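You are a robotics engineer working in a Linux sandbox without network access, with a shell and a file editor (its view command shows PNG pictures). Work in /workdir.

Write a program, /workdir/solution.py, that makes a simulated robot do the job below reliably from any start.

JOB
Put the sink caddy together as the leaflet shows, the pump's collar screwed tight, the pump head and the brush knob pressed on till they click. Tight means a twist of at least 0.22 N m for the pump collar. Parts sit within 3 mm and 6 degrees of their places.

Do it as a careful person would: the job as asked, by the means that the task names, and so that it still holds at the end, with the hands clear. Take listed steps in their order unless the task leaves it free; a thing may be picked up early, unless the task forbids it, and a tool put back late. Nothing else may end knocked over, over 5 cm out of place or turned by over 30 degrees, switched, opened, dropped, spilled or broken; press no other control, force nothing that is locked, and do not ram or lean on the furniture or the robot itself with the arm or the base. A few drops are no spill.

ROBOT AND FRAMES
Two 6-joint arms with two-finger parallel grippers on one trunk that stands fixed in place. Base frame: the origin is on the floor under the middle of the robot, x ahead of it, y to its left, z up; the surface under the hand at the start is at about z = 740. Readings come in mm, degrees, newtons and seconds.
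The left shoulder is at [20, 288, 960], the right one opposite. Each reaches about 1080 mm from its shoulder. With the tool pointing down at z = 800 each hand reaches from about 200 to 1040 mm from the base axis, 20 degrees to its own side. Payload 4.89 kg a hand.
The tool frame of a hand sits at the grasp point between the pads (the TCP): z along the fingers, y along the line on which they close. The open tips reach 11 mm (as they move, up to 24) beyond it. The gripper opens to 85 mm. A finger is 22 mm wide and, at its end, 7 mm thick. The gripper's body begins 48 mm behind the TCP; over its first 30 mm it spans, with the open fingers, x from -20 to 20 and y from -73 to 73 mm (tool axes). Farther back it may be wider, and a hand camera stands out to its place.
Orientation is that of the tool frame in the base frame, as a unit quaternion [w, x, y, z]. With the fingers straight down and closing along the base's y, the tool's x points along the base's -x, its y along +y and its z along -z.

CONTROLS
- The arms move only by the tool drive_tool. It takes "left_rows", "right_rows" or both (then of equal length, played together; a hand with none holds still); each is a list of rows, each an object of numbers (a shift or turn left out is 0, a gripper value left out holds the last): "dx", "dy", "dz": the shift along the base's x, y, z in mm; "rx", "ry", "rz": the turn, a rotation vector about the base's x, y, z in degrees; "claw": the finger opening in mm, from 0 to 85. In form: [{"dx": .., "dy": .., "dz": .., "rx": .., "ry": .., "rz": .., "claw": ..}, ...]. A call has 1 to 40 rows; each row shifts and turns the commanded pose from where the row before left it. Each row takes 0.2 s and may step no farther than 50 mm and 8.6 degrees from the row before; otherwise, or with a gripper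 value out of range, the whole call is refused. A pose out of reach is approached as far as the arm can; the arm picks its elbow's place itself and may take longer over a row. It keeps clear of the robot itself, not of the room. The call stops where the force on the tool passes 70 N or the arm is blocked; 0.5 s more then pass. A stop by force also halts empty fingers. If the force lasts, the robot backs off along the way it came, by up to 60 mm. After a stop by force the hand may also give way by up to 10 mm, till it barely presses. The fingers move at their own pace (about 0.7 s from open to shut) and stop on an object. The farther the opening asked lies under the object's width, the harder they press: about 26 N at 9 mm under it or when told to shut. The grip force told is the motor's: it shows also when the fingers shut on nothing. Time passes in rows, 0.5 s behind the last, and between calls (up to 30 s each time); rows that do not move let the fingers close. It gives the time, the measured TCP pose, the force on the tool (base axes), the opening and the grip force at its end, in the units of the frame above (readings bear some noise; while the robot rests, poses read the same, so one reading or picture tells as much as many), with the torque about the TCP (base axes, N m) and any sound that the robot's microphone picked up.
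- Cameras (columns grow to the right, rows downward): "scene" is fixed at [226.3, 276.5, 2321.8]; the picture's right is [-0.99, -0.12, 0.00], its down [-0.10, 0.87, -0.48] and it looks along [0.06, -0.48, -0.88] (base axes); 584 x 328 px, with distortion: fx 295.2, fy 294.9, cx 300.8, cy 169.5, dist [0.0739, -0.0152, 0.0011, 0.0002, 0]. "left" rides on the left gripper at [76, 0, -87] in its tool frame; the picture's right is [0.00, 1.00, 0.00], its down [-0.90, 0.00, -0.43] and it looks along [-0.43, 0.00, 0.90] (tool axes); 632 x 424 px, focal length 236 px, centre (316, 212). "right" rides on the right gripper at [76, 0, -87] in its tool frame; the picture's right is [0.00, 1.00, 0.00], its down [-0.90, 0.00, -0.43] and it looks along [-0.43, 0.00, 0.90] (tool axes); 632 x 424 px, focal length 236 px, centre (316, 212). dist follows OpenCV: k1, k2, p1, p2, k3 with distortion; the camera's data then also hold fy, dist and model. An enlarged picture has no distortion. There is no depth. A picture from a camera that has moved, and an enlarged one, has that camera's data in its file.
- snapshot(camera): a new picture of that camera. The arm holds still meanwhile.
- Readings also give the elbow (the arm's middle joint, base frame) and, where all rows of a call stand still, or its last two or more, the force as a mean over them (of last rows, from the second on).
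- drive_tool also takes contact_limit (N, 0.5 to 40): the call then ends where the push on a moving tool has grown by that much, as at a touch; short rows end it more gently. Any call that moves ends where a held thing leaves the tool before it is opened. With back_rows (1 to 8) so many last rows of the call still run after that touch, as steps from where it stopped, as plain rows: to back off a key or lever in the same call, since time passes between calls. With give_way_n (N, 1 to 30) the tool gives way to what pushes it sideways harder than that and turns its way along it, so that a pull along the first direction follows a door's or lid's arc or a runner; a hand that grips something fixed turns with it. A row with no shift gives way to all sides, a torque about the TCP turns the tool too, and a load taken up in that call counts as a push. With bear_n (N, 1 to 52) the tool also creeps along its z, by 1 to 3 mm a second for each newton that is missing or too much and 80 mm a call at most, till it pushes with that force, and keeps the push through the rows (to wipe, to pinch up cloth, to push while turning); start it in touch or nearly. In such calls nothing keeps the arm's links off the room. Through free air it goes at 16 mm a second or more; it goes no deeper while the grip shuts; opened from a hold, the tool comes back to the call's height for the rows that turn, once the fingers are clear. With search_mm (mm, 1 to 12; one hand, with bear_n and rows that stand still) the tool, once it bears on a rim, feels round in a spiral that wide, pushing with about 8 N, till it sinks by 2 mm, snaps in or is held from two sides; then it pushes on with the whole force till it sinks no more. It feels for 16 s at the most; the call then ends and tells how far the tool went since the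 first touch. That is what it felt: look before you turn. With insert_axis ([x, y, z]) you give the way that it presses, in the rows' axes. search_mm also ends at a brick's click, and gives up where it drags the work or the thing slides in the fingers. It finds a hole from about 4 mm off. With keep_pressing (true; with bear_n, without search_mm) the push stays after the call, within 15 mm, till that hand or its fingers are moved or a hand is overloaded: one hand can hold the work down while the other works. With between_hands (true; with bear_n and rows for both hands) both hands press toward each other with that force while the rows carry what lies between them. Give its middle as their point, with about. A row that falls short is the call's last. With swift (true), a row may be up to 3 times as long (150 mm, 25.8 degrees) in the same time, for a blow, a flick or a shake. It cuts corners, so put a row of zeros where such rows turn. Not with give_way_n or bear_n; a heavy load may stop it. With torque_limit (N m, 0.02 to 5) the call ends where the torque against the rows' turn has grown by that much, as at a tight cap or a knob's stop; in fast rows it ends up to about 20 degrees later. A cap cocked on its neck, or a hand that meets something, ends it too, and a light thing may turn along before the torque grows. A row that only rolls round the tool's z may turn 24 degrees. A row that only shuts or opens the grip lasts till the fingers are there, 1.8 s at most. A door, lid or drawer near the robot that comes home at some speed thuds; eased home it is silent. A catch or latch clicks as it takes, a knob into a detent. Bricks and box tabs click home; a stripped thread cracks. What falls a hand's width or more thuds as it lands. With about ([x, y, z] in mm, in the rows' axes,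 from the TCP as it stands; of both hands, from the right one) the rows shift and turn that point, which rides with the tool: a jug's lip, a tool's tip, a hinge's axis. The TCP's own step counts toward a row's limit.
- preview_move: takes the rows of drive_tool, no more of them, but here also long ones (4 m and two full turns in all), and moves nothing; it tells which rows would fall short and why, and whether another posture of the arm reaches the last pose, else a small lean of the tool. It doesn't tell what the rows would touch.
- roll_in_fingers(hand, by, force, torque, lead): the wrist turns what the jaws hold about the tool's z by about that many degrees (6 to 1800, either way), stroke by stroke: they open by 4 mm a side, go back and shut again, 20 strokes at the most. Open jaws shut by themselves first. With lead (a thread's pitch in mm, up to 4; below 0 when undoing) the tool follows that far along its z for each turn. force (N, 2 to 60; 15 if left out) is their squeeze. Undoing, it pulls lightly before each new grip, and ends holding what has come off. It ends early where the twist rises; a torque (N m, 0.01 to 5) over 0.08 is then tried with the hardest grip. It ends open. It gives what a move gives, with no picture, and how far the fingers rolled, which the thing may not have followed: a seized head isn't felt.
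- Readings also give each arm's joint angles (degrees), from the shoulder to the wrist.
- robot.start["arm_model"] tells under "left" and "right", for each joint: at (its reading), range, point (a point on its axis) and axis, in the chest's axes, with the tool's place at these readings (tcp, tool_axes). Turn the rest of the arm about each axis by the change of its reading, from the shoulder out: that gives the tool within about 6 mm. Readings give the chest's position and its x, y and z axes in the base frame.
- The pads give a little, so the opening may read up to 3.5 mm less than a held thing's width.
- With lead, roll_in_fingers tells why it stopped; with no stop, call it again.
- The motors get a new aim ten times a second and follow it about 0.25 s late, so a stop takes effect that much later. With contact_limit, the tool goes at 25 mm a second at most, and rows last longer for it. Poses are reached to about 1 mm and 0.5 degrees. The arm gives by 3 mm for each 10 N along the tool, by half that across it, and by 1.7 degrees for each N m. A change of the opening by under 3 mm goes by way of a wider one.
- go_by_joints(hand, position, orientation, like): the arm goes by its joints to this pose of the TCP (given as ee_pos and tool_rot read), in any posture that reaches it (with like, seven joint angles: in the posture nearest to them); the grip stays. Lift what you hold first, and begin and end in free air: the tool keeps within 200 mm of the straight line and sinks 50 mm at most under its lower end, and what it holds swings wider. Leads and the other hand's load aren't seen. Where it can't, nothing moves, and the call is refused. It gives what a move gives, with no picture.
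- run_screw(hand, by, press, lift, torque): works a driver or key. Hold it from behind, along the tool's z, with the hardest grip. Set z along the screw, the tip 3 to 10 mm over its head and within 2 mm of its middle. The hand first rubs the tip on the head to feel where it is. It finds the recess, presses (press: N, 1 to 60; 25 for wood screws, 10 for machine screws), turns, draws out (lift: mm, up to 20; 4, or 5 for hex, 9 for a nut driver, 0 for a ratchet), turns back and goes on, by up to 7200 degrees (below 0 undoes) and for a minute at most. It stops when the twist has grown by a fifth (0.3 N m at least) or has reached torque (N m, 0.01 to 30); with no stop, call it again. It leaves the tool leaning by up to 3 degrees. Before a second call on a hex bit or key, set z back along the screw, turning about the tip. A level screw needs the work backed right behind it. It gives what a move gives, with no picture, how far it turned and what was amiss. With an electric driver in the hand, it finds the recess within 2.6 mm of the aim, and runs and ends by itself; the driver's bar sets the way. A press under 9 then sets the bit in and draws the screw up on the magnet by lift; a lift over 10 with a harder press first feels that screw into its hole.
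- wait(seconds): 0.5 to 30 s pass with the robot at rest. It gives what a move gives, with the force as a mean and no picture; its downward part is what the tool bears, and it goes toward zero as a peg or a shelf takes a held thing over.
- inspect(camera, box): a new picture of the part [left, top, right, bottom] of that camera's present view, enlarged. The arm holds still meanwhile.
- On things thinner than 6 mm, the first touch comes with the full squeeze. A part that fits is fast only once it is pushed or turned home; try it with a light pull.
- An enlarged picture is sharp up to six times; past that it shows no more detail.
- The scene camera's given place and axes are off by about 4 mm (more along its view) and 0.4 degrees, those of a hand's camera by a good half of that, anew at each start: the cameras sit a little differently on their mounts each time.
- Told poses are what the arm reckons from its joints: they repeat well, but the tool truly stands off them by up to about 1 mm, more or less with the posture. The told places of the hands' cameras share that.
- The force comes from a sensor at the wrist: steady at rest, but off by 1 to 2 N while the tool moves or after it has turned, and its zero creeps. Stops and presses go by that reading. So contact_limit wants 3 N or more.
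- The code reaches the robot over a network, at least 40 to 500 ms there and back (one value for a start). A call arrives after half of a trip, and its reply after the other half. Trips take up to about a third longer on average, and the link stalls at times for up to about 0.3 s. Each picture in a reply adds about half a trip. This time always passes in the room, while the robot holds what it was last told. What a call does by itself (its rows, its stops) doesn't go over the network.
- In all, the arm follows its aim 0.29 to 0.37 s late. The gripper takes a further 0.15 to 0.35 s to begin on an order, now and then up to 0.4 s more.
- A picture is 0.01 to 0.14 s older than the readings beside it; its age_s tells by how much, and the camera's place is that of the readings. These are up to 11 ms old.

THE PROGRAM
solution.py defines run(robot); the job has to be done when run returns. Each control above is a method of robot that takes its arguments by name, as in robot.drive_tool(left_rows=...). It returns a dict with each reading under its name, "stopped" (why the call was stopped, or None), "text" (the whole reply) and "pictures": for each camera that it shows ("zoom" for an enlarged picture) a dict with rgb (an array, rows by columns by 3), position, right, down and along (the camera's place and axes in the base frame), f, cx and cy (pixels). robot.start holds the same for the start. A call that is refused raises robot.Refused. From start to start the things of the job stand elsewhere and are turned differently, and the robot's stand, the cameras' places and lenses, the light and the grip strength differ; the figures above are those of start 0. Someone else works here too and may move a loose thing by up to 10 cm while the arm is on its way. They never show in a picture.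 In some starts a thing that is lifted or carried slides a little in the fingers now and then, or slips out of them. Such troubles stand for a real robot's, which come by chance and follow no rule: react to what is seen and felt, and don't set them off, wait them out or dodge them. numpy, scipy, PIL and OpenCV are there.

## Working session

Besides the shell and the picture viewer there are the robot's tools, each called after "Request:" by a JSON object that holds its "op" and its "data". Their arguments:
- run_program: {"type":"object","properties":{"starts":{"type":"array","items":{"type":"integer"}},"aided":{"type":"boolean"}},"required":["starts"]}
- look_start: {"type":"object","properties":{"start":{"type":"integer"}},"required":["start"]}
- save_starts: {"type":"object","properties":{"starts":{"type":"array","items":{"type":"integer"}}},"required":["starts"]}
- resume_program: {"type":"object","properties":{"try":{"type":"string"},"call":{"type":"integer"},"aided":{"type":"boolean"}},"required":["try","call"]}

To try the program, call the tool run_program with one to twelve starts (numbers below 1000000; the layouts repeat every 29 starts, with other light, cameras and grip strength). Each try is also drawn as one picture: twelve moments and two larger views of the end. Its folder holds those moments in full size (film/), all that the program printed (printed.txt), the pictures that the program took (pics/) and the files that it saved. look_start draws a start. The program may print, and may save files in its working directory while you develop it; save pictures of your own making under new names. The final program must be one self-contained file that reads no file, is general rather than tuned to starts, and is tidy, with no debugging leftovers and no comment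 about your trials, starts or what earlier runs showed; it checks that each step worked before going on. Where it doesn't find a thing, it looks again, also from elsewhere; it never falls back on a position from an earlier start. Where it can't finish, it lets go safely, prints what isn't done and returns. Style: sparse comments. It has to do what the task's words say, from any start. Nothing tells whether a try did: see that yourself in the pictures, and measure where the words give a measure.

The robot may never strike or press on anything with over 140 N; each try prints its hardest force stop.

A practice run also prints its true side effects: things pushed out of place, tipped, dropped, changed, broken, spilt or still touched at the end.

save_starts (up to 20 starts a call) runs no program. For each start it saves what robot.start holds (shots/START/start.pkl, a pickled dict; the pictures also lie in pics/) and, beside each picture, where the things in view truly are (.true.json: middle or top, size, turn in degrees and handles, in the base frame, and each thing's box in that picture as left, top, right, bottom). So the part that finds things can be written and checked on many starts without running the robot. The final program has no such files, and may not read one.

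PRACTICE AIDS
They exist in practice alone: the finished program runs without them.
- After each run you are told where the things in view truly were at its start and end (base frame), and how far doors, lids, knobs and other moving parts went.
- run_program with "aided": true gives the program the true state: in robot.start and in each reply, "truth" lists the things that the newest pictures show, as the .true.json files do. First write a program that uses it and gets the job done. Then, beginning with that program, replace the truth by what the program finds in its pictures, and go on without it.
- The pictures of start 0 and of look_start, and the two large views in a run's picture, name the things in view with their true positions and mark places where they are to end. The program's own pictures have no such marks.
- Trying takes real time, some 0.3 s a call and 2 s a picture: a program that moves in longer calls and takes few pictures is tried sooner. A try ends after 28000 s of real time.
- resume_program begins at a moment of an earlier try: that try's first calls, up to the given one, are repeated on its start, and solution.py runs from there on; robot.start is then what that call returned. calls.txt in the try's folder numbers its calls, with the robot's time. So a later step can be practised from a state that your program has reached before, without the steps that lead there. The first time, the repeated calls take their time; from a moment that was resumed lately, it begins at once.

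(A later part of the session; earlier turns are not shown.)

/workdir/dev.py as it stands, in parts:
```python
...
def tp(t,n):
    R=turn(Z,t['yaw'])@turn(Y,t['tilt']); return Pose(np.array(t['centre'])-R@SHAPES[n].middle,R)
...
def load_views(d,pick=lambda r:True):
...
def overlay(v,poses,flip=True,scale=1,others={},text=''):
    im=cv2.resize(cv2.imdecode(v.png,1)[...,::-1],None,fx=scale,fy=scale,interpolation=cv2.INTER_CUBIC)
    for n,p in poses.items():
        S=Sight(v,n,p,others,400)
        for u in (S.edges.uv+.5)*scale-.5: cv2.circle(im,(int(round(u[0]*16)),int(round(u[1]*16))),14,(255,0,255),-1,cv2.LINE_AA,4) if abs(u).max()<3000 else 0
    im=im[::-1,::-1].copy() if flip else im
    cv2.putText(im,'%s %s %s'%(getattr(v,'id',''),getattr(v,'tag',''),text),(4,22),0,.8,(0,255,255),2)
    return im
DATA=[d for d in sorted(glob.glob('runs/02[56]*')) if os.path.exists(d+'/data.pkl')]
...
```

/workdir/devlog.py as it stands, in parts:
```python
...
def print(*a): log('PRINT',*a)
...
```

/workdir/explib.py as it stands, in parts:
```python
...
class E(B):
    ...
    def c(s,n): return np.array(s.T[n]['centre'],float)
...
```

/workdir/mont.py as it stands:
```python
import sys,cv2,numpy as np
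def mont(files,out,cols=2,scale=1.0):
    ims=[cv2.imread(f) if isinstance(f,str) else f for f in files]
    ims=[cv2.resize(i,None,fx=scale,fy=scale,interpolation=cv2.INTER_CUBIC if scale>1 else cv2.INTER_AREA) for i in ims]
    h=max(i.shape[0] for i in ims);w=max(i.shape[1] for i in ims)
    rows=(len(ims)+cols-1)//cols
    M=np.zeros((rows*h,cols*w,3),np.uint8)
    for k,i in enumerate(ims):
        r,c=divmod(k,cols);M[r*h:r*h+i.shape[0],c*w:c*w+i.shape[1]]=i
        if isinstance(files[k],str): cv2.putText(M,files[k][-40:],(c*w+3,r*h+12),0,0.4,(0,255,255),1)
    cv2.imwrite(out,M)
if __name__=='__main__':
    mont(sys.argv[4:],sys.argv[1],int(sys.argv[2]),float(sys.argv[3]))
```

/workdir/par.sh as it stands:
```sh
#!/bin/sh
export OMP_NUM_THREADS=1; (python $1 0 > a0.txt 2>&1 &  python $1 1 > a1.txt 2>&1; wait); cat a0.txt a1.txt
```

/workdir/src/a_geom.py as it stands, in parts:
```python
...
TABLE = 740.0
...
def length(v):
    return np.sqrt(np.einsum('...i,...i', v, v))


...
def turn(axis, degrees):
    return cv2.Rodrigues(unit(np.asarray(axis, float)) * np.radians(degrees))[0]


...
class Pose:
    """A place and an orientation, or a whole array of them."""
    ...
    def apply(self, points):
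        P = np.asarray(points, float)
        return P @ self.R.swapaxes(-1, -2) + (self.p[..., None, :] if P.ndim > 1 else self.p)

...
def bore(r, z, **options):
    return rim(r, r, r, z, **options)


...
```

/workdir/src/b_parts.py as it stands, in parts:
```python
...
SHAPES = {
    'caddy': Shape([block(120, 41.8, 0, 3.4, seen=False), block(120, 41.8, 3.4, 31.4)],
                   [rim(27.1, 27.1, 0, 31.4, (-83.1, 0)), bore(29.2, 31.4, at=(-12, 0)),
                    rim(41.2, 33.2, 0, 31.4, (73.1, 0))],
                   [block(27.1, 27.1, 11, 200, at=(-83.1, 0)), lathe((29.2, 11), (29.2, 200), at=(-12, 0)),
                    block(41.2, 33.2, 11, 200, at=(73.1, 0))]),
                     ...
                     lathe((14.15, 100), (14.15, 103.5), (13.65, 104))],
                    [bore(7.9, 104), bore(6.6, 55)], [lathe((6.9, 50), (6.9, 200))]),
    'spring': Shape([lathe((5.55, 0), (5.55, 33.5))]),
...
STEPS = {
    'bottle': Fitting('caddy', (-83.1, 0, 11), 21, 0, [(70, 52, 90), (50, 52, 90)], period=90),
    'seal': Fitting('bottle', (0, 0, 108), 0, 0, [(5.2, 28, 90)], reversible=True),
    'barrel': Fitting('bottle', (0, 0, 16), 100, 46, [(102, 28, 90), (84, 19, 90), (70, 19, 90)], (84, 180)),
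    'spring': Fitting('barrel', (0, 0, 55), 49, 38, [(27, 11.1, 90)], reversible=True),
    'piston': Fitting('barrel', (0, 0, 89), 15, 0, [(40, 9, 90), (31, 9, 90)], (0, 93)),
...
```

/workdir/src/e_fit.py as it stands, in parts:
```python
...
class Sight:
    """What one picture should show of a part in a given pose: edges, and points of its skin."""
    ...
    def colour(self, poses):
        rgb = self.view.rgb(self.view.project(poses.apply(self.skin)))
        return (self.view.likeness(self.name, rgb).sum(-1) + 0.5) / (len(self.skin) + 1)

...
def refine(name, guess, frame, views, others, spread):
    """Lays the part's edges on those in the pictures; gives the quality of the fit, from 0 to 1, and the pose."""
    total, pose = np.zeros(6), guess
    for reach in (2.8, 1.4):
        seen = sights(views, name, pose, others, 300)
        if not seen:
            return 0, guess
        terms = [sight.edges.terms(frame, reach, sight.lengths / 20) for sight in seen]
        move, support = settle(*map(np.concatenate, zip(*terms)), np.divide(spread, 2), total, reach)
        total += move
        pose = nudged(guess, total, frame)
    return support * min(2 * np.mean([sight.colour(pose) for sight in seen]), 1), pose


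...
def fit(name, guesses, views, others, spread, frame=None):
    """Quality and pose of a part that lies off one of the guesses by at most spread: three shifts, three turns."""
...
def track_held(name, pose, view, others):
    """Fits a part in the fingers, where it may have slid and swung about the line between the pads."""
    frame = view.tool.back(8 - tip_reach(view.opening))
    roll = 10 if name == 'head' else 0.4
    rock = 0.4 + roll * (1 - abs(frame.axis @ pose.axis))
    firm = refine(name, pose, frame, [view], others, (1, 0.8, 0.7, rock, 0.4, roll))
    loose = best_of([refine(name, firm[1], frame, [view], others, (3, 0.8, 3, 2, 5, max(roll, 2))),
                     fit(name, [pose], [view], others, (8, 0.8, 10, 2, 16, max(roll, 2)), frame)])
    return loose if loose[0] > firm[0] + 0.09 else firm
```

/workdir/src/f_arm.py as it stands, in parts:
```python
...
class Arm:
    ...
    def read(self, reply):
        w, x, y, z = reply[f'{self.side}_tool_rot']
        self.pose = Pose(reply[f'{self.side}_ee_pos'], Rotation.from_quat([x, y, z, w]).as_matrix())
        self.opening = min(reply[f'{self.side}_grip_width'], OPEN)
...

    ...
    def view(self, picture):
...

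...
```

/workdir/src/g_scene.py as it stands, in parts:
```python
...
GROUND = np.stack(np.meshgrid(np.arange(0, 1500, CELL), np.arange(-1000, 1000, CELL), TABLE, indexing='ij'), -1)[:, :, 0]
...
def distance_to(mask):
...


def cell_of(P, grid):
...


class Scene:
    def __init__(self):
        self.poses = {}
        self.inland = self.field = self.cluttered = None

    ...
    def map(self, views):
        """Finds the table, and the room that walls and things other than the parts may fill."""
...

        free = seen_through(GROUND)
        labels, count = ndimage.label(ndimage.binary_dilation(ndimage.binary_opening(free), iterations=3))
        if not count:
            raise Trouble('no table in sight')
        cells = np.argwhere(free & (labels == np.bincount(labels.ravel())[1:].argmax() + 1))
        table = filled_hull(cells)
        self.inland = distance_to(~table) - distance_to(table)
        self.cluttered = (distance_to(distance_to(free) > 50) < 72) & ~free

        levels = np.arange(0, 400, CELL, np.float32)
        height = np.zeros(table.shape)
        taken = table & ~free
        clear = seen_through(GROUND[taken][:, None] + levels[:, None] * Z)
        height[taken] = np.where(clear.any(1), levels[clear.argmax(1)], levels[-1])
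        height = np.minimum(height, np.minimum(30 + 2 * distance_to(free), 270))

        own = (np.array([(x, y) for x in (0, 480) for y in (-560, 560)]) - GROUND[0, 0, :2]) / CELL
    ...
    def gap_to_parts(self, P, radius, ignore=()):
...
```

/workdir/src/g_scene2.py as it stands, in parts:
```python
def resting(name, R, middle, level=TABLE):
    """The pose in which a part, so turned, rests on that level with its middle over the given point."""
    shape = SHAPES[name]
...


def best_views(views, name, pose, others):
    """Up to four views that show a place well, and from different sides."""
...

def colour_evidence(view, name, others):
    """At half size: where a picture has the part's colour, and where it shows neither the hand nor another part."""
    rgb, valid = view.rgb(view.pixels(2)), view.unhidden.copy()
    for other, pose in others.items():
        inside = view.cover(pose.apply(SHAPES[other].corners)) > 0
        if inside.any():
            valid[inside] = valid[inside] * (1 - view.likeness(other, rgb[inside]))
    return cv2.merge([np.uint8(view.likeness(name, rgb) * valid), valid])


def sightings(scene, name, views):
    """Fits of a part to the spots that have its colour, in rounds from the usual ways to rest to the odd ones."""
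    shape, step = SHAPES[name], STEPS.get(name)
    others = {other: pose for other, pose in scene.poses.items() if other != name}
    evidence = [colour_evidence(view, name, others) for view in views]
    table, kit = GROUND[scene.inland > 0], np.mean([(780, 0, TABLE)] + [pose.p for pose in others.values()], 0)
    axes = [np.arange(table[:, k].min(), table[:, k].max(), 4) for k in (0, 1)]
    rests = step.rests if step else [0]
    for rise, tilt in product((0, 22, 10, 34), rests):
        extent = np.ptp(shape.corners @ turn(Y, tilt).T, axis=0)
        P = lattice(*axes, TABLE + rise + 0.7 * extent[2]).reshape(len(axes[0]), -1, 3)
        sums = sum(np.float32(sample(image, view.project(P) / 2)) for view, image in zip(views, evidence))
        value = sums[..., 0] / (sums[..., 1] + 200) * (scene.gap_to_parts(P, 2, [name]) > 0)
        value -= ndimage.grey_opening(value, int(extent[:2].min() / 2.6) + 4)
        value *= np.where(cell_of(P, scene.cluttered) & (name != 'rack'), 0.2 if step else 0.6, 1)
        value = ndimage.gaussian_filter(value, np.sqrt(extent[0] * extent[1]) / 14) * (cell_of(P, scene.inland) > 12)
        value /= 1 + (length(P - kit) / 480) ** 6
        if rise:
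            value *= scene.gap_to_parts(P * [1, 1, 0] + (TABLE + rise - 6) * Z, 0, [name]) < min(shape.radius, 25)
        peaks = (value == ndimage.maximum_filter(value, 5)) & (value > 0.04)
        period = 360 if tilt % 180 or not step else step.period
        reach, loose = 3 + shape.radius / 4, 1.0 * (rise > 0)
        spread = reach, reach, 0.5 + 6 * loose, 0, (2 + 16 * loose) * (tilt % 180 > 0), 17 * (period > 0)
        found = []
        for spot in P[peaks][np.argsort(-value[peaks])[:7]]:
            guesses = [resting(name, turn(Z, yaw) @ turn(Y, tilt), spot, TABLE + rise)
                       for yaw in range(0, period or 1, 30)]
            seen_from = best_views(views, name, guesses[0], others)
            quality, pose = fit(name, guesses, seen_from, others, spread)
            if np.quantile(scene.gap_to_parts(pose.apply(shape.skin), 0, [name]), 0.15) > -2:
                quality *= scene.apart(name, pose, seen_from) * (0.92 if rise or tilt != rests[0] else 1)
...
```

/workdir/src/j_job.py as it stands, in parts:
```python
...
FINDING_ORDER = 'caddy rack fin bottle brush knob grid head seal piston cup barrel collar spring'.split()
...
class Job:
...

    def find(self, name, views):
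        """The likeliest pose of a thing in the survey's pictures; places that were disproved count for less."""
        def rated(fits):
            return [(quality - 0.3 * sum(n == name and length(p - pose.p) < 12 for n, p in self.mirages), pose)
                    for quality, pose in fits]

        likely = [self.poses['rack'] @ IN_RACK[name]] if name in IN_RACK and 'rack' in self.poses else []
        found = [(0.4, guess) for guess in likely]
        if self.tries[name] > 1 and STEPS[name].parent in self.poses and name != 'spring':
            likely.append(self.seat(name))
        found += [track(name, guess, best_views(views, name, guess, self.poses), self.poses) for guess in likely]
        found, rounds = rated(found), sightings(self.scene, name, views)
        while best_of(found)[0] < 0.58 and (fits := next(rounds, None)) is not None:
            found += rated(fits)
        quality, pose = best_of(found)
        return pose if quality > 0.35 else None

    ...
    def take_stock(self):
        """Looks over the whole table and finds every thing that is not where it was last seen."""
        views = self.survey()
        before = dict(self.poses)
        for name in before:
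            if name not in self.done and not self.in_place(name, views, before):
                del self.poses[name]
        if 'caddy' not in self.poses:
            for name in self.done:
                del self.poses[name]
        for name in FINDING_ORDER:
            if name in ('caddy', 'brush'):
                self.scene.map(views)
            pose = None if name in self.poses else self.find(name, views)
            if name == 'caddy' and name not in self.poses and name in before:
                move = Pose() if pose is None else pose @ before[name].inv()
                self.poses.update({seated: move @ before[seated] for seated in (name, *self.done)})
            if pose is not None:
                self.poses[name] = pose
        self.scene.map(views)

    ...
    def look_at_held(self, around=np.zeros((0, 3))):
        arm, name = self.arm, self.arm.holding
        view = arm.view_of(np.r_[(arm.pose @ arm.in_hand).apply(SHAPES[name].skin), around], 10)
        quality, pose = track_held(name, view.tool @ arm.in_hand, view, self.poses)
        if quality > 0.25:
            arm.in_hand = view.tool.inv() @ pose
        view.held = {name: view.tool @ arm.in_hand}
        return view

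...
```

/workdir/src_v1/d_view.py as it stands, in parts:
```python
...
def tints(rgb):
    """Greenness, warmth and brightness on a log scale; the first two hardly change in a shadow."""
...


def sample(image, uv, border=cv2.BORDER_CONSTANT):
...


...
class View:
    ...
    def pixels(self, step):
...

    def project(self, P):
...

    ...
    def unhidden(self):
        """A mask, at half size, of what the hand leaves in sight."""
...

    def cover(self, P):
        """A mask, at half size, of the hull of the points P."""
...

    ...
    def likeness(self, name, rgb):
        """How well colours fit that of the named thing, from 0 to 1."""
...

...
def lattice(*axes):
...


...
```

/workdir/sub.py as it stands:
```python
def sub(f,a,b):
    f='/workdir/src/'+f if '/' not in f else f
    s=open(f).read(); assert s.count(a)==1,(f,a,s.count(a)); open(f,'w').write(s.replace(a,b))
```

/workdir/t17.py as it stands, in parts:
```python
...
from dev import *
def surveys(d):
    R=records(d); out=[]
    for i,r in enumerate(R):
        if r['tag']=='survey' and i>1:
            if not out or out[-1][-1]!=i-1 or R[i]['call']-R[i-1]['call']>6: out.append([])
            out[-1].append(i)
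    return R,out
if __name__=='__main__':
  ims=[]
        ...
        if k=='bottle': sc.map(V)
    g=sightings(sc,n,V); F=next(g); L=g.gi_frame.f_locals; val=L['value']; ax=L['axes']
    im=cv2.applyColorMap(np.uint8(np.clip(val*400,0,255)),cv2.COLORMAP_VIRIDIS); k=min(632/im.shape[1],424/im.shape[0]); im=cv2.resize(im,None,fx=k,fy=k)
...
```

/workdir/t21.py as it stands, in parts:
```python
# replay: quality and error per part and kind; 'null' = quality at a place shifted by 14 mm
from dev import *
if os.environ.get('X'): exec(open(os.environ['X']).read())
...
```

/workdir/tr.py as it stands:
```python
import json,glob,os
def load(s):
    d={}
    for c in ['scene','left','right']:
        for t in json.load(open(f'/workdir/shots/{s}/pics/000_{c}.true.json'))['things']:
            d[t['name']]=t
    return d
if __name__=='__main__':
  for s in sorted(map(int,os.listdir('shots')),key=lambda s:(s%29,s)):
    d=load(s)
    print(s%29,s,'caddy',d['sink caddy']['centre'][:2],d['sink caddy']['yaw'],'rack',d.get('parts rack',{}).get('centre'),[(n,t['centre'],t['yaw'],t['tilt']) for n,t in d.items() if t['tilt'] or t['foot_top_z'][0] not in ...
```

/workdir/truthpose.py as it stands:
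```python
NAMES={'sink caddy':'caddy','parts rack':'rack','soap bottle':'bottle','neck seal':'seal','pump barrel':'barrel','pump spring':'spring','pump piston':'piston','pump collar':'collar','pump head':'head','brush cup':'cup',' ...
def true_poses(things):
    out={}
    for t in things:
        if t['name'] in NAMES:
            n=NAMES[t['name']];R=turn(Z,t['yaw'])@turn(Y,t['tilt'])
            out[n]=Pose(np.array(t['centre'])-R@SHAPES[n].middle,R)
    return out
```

View /workdir/o.png

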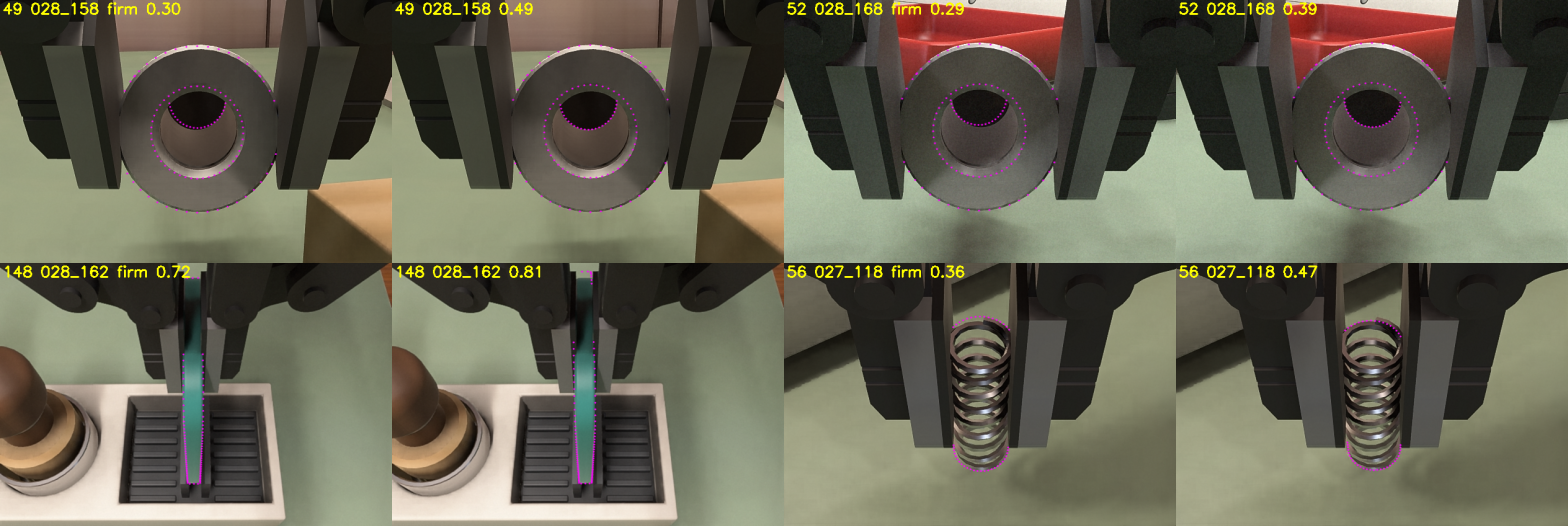

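```bash
cd /workdir && export OMP_NUM_THREADS=1; python - <<'E'
from sub import sub
sub('b_parts.py',"[bore(7.9, 104), bore(6.6, 55)]","[bore(7.9, 104), bore(6.7, 102.8), bore(6.7, 55)]")
sub('e_fit.py',"""    loose = best_of([refine(name, firm[1], frame, [view], others, (3, 0.8, 3, 2, 5, max(roll, 2))),
                     fit(name, [pose], [view], others, (8, 0.8, 10, 2, 16, max(roll, 2)), frame)])
    return loose if loose[0] > firm[0] + 0.09 else firm
""","""    loose = [refine(name, firm[1], frame, [view], others, (3, 0.8, 3, 2, 5, max(roll, 2))),
             fit(name, [pose], [view], others, (8, 0.8, 10, 2, 16, max(roll, 2)), frame)]
    slides = [length(slid.apply(SHAPES[name].skin) - pose.apply(SHAPES[name].skin)).mean() for _, slid in loose]
    return best_of([firm] + [(quality - min(0.06 + 0.016 * way, 0.18), slid) for (quality, slid), way in zip(loose, slides)])
""")
sub('e_fit.py',"""    return support * min(2 * np.mean([sight.colour(pose) for sight in seen]), 1), pose
""","""    colours = np.array([sight.colour(pose) for sight in seen]).reshape(2 if name == 'spring' else 1, -1)
    return support * min(*2 * colours.mean(1), 1), pose
""")
sub('j_job.py',"if quality > 0.25:","if quality > 0.2:")
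sub('g_scene.py',"self.inland = self.field = self.cluttered = None","self.inland = self.field = None")
sub('g_scene.py',"        self.cluttered = (distance_to(distance_to(free) > 50) < 72) & ~free\n","")
s=open('src/g_scene2.py').read(); i=s.index('def colour_evidence')
s=s[:i]+'''def colour_evidence(view, name, others):
    """At half size: where a picture has the part's colour, and where it shows neither the hand nor another part;
    and the same two for a part that lies apart, which has the table round it."""
    rgb = view.rgb(view.pixels(2))
    valid, clear = view.unhidden.copy(), view.unhidden.copy()
    for other, pose in others.items():
        inside = view.cover(pose.apply(SHAPES[other].corners)) > 0
        if inside.any():
            valid[inside], clear[inside] = valid[inside] * (1 - view.likeness(other, rgb[inside])), 0
    like, strange = view.likeness(name, rgb), 1 - view.likeness('table', rgb)
    return np.uint8(np.dstack([like * clear, clear, like * valid, valid])), np.uint8(strange * clear)


def sightings(scene, name, views, expected):
    """Fits of a part to the spots that have its colour, in rounds from the usual ways to rest to the odd ones."""
    shape, step = SHAPES[name], STEPS.get(name)
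    others = {other: pose for other, pose in scene.poses.items() if other != name}
    evidence = {view: colour_evidence(view, name, others) for view in views}
    table, kit = GROUND[scene.inland > 0], np.mean([(780, 0, TABLE)] + [pose.p for pose in others.values()], 0)
    axes = [np.arange(table[:, k].min(), table[:, k].max(), 4) for k in (0, 1)]
    rests = step.rests if step else [0]

    def summed(layer, P, among):
        return sum(np.float32(sample(evidence[view][layer], view.project(P) / 2)) for view in among)

    for (rise, apart), tilt in product(((0, True), (22, False), (0, False), (10, False), (32, False)), rests):
        extent = np.ptp(shape.corners @ turn(Y, tilt).T, axis=0)
        P = lattice(*axes, TABLE + rise + 0.7 * extent[2]).reshape(len(axes[0]), -1, 3)
        sums = summed(0, P, views)
        value = sums[..., 0] / (sums[..., 1] + 200) if apart else sums[..., 2] / (sums[..., 3] + 200)
        value *= scene.gap_to_parts(P, 2, [name]) > 0
        value -= ndimage.grey_opening(value, int(extent[:2].min() / 2.6) + 4)
        value = ndimage.gaussian_filter(value, np.sqrt(extent[0] * extent[1]) / 14) * (cell_of(P, scene.inland) > 12)
        clutter = ndimage.gaussian_filter(summed(1, P, views) / (sums[..., 1] + 200), 5 + shape.radius / 4)
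        value *= (1 - clutter) ** 3 / (1 + (length(P - kit) / 480) ** 6)
        if not apart:
            value *= scene.gap_to_parts(P * [1, 1, 0] + (TABLE + rise - 6) * Z, 0, [name]) < min(shape.radius, 25)
        peaks = (value == ndimage.maximum_filter(value, 5)) & (value > 0.025)
        period = 360 if tilt % 180 or not step else step.period
        reach, loose = 3 + shape.radius / 4, 1.0 * (not apart)
        spread = reach, reach, 0.5 + 6 * loose, 0, (2 + 16 * loose) * (tilt % 180 > 0), 17 * (period > 0)
        found = []
        for spot in P[peaks][np.argsort(-value[peaks])[:7]]:
            guesses = [resting(name, turn(Z, yaw) @ turn(Y, tilt), spot, TABLE + rise)
                       for yaw in range(0, period or 1, 30)]
            seen_from = best_views(views, name, guesses[0], others)
            quality, pose = fit(name, guesses, seen_from, others, spread)
            skin = pose.apply(shape.skin)
            if quality and np.quantile(scene.gap_to_parts(skin, 0, [name]), 0.15) > -2:
                unexplained = summed(0, skin, seen_from)[:, 3].mean() / 255 / len(seen_from)
                quality *= scene.apart(name, pose, seen_from) * min(0.7 + 0.4 * unexplained, 1)
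                quality -= 0.05 * (not apart or tilt != rests[0]) + max(length(pose.p - kit) - 550, 0) / 1000
                found.append((quality - 0.07 * (expected is not None and length(pose.p - expected.p) > 160), pose))
                if found[-1][0] > 0.6:
                    break
        yield found
'''
open('src/g_scene2.py','w').write(s)
sub('j_job.py',"def find(self, name, views):","def find(self, name, views, expected):")
sub('j_job.py',"sightings(self.scene, name, views)","sightings(self.scene, name, views, expected)")
sub('j_job.py',"self.find(name, views)","self.find(name, views, before.get(name))")
sub('j_job.py',"[0] < 0.58 and","[0] < 0.55 and")
E
cat > t24.py <<'E'
# whole take_stock on the first survey of each run
from t17 import *
REF=pickle.load(open('ref.pkl','rb'))
if os.environ.get('X'): exec(open(os.environ['X']).read())
D=DATA+sorted(glob.glob('runs/02[78]*'))
if len(sys.argv)>2: D=[d for d in sorted(glob.glob('runs/0*')) if any(d.endswith(a) or d.startswith('runs/'+a) for a in sys.argv[2:])]
for d in D[int(sys.argv[1])::2] if sys.argv[1]!='a' else D:
    R,S=surveys(d); ids=S[0][:28] if d not in DATA else sum(S,[])
    V=[v for v in load_views(d,lambda r:r['id'] in ids) if v.f<600]; T=R[ids[-1]]['truth']; del R
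    P={k:Pose(*v) for k,v in REF[d].items()} if d in REF else {k:tp(t,k) for k,t in T.items()}
    j=Job.__new__(Job); j.scene=Scene(); j.poses=j.scene.poses; j.done=[]; j.mirages=[]; j.tries=Counter(); j.survey=lambda:V; j.fastened=set()
    Q={}; _b=best_of
    def find(n,v,e):
        global best_of
        def b(f): r=_b(f); Q[n]=r[0]; return r
        best_of=b
        try: return Job.find(j,n,v,e)
        finally: best_of=_b
    j.find=find; t=time.time(); j.take_stock(); out='%s %2.0fs'%(d[-3:],time.time()-t)
    for n in FINDING_ORDER:
        if n not in P: continue
        e=length(j.poses[n].apply(SHAPES[n].middle)-P[n].apply(SHAPES[n].middle)) if n in j.poses else -1
        if not 0<=e<3 or Q[n]<.56: out+=' %s q%.2f e%.0f'%(n,Q[n],e)
    print(out,flush=True)
E
time ./par.sh t24.py
```

```text
Traceback (most recent call last):
  File "/workdir/t24.py", line 23, in <module>
    if not 0<=e<3 or Q[n]<.56: out+=' %s q%.2f e%.0f'%(n,Q[n],e)
                     ~^^^
KeyError: 'caddy'
Traceback (most recent call last):
  File "/workdir/t24.py", line 23, in <module>
    if not 0<=e<3 or Q[n]<.56: out+=' %s q%.2f e%.0f'%(n,Q[n],e)
                     ~^^^
KeyError: 'caddy'
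real	0m30.062s
user	0m41.570s
sys	0m0.317s
```

```bash
cd /workdir && python - <<'E'
s=open('t17.py').read(); i=s.index('def surveys'); k=s.index("if __name__")
open('dev.py','a').write(s[i:k]); open('t17.py','w').write((s[:i]+s[k:]).replace('sightings(sc,n,V)','sightings(sc,n,V,None)'))
E
sed -i "s/^from t17 import \*/exec(open('dev.py').read())/" t24.py; sed -i "s/^from dev import \*/exec(open('dev.py').read())/" t21.py; time ./par.sh t24.py
```

```text
t93 31s fin q0.59 e53 barrel q0.49 e163
100 11s
108 16s seal q0.50 e1 piston q0.71 e8
t89 15s
t99 46s collar q0.50 e1
117 34s fin q0.40 e83 barrel q0.52 e140
121  8s
130  7s
154 11s
157 14s barrel q0.63 e389
160  8s
162 14s
168 13s caddy q0.65 e25
t96 12s barrel q0.56 e2 spring q0.64 e355
103 10s
109 42s cup q0.63 e3 collar q0.52 e2
t98 12s
116  9s
118 18s
122 28s barrel q0.50 e154
151 34s rack q0.22 e-1 fin q0.12 e-1 barrel q0.48 e302
156  9s
158  9s
161  9s
166 66s seal q0.53 e2 piston q0.68 e8 barrel q0.54 e1 collar q0.51 e1
real	4m22.032s
user	8m7.557s
sys	0m1.082s
```

```bash
cd /workdir && export OMP_NUM_THREADS=1; cat > t17.py <<'E'
# t17.py run_start:name[:round[:survey]] : evidence map, best fit and the true place
exec(open('dev.py').read())
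REF=pickle.load(open('ref.pkl','rb')); ims=[]
for a in sys.argv[1:]:
    s,n,*k=a.split(':'); k=[int(x) for x in k]+[0,0]; d=glob.glob('runs/'+s.replace('_','_start'))[0]; R,S=surveys(d); ids=S[k[1]][:28] if d not in DATA else sum(S,[])
    V=[v for v in load_views(d,lambda r:r['id'] in ids) if v.f<600]; T=R[ids[-1]]['truth']; del R
    P={k:Pose(*v) for k,v in REF[d].items()} if d in REF else {k:tp(t,k) for k,t in T.items()}
    sc=Scene(); sc.map(V)
    for m in FINDING_ORDER:
        if m==n and not k[1]: break
        if m!=n: sc.poses[m]=P[m]
        if m=='bottle': sc.map(V)
    g=sightings(sc,n,V,None)
    for _ in range(k[0]+1): F=next(g)
    L=g.gi_frame.f_locals; val=L['value']; ax=L['axes']
    im=cv2.applyColorMap(np.uint8(np.clip(val/val.max()*255,0,255)),cv2.COLORMAP_VIRIDIS); k=min(632/im.shape[1],424/im.shape[0]); im=cv2.resize(im,None,fx=k,fy=k)
    at=lambda c:(int((c[1]-ax[1][0])/4*k),int((c[0]-ax[0][0])/4*k))
    cv2.circle(im,at(P[n].apply(SHAPES[n].middle)),14,(0,0,255),1); cv2.putText(im,'%.2f'%val.max(),(5,20),0,.7,(255,255,255))
    for q,p in F: cv2.putText(im,'%d'%(q*100),at(p.apply(SHAPES[n].middle)),0,.6,(255,255,255))
    B=best_views(V,n,P[n],sc.poses); q,p=fit(n,[P[n]],B,sc.poses,(3,3,1,0,0,1)); qb,pb=best_of(F)
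    ims+=[im,overlay(best_views(V,n,pb,sc.poses)[0],{n:pb},text='best %.2f'%qb) if F else 0*im,overlay(B[0],{n:p},text='true %.2f'%q)]
mont(ims,'o.png',3,.6)
E
python t17.py 027_117:rack 028_151:rack 028_168:caddy 028_157:barrel:2 02?_96:spring:1
```

```text
(no output)
```

View /workdir/o.png

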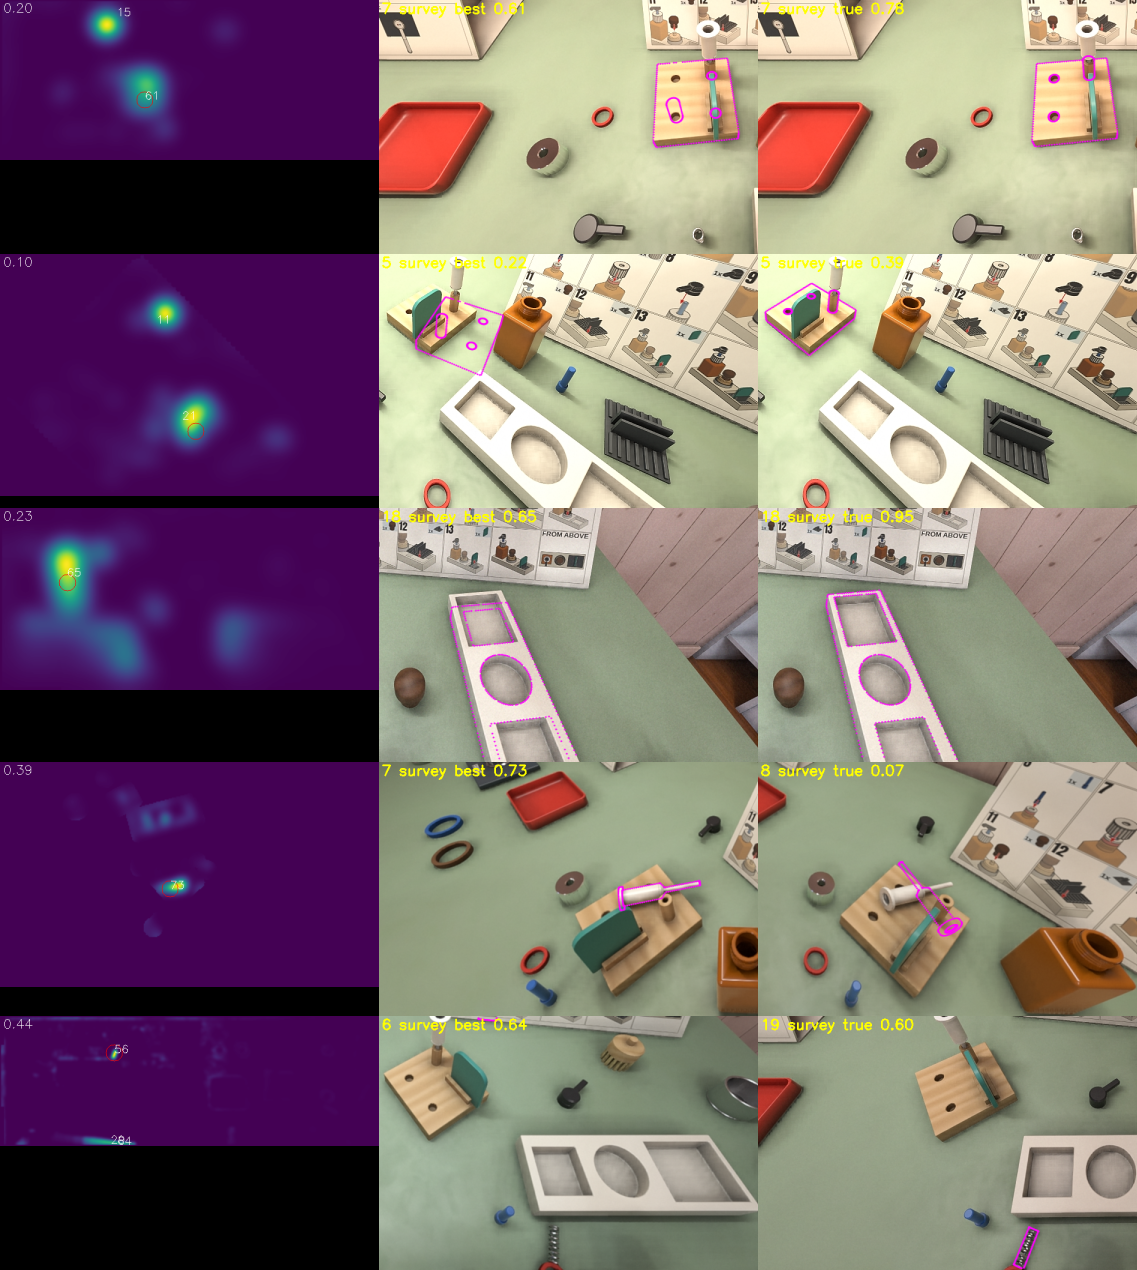

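```bash
cd /workdir && export OMP_NUM_THREADS=1; python - <<'E'
from sub import sub
sub('g_scene2.py',"""        clutter = ndimage.gaussian_filter(summed(1, P, views) / (sums[..., 1] + 200), 5 + shape.radius / 4)
        value *= (1 - clutter) ** 3 / (1 + (length(P - kit) / 480) ** 6)
""","")
sub('g_scene2.py',"""        peaks = (value == ndimage.maximum_filter(value, 5)) & (value > 0.025)
""","""        peaks = (value == ndimage.maximum_filter(value, 5)) & (value > 0.04)
        clutter = ndimage.gaussian_filter(summed(1, P, views) / (sums[..., 1] + 200), 5 + shape.radius / 4)
        value *= (1 - clutter) ** 3 / (1 + (length(P - kit) / 480) ** 6)
""")
sub('g_scene2.py',"""            skin = pose.apply(shape.skin)
""","""            if not step:
                turns = [pose @ Pose(R=turn(Z, yaw)) for yaw in range(0, 360, 90)]
                quality, pose = best_of(fit(name, [guess], seen_from, others, spread) for guess in turns)
            skin = pose.apply(shape.skin)
""")
sub('g_scene2.py',"/ 255 / len(seen_from)","/ 255 / max(len(seen_from), 2)")
sub('g_scene2.py',"min(0.7 + 0.4 * unexplained, 1)","min(0.65 + 0.5 * unexplained, 1)")
E
./par.sh t24.py | grep q
```

```text
t93 43s rack q0.54 e21 fin q0.40 e22 barrel q0.49 e163
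108 19s seal q0.50 e1 piston q0.71 e8
t99 57s collar q0.50 e1
157 17s barrel q0.60 e388
t96 31s barrel q0.56 e2 spring q0.56 e1
109 47s cup q0.62 e3 collar q0.52 e2
122 34s barrel q0.50 e107
151 31s rack q0.39 e2
166 74s seal q0.54 e2 piston q0.68 e8 barrel q0.54 e1 collar q0.51 e1
```

```bash
cd /workdir && export OMP_NUM_THREADS=1; python t17.py 028_157:barrel:0 028_157:barrel:1 028_151:rack 028_166:barrel:0; python - <<'E'
from dev import *
d='runs/028_start151'; R,S=surveys(d); V=[v for v in load_views(d,lambda r:r['id'] in S[0]) if v.f<600]; P={k:tp(t,k) for k,t in R[S[0][-1]]['truth'].items()}
for v in best_views(V,'rack',P['rack'],{}):
    s=Sight(v,'rack',P['rack'],P,300); t=tints(v.rgb(v.project(P['rack'].apply(s.skin))))-v.reference; print(v.id,s.colour(P['rack']),np.percentile(t,[15,50,85],axis=0).T.ravel(),v.reference)
E
```

```text
5 0.4420123 [-0.06 -0.02 -0.    0.09  0.33  0.42 -0.55  0.02  0.18] [0.14 0.17 5.31]
15 0.54615974 [-0.07 -0.05 -0.03  0.17  0.33  0.57 -0.66 -0.46  0.16] [0.14 0.08 5.3 ]
7 0.29279774 [-0.06 -0.02 -0.    0.05  0.2   0.4  -0.66  0.02  0.1 ] [0.14 0.16 5.41]
16 0.3489647 [-0.05 -0.04  0.    0.11  0.38  0.61 -0.77 -0.12  0.28] [0.13 0.08 5.22]
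```

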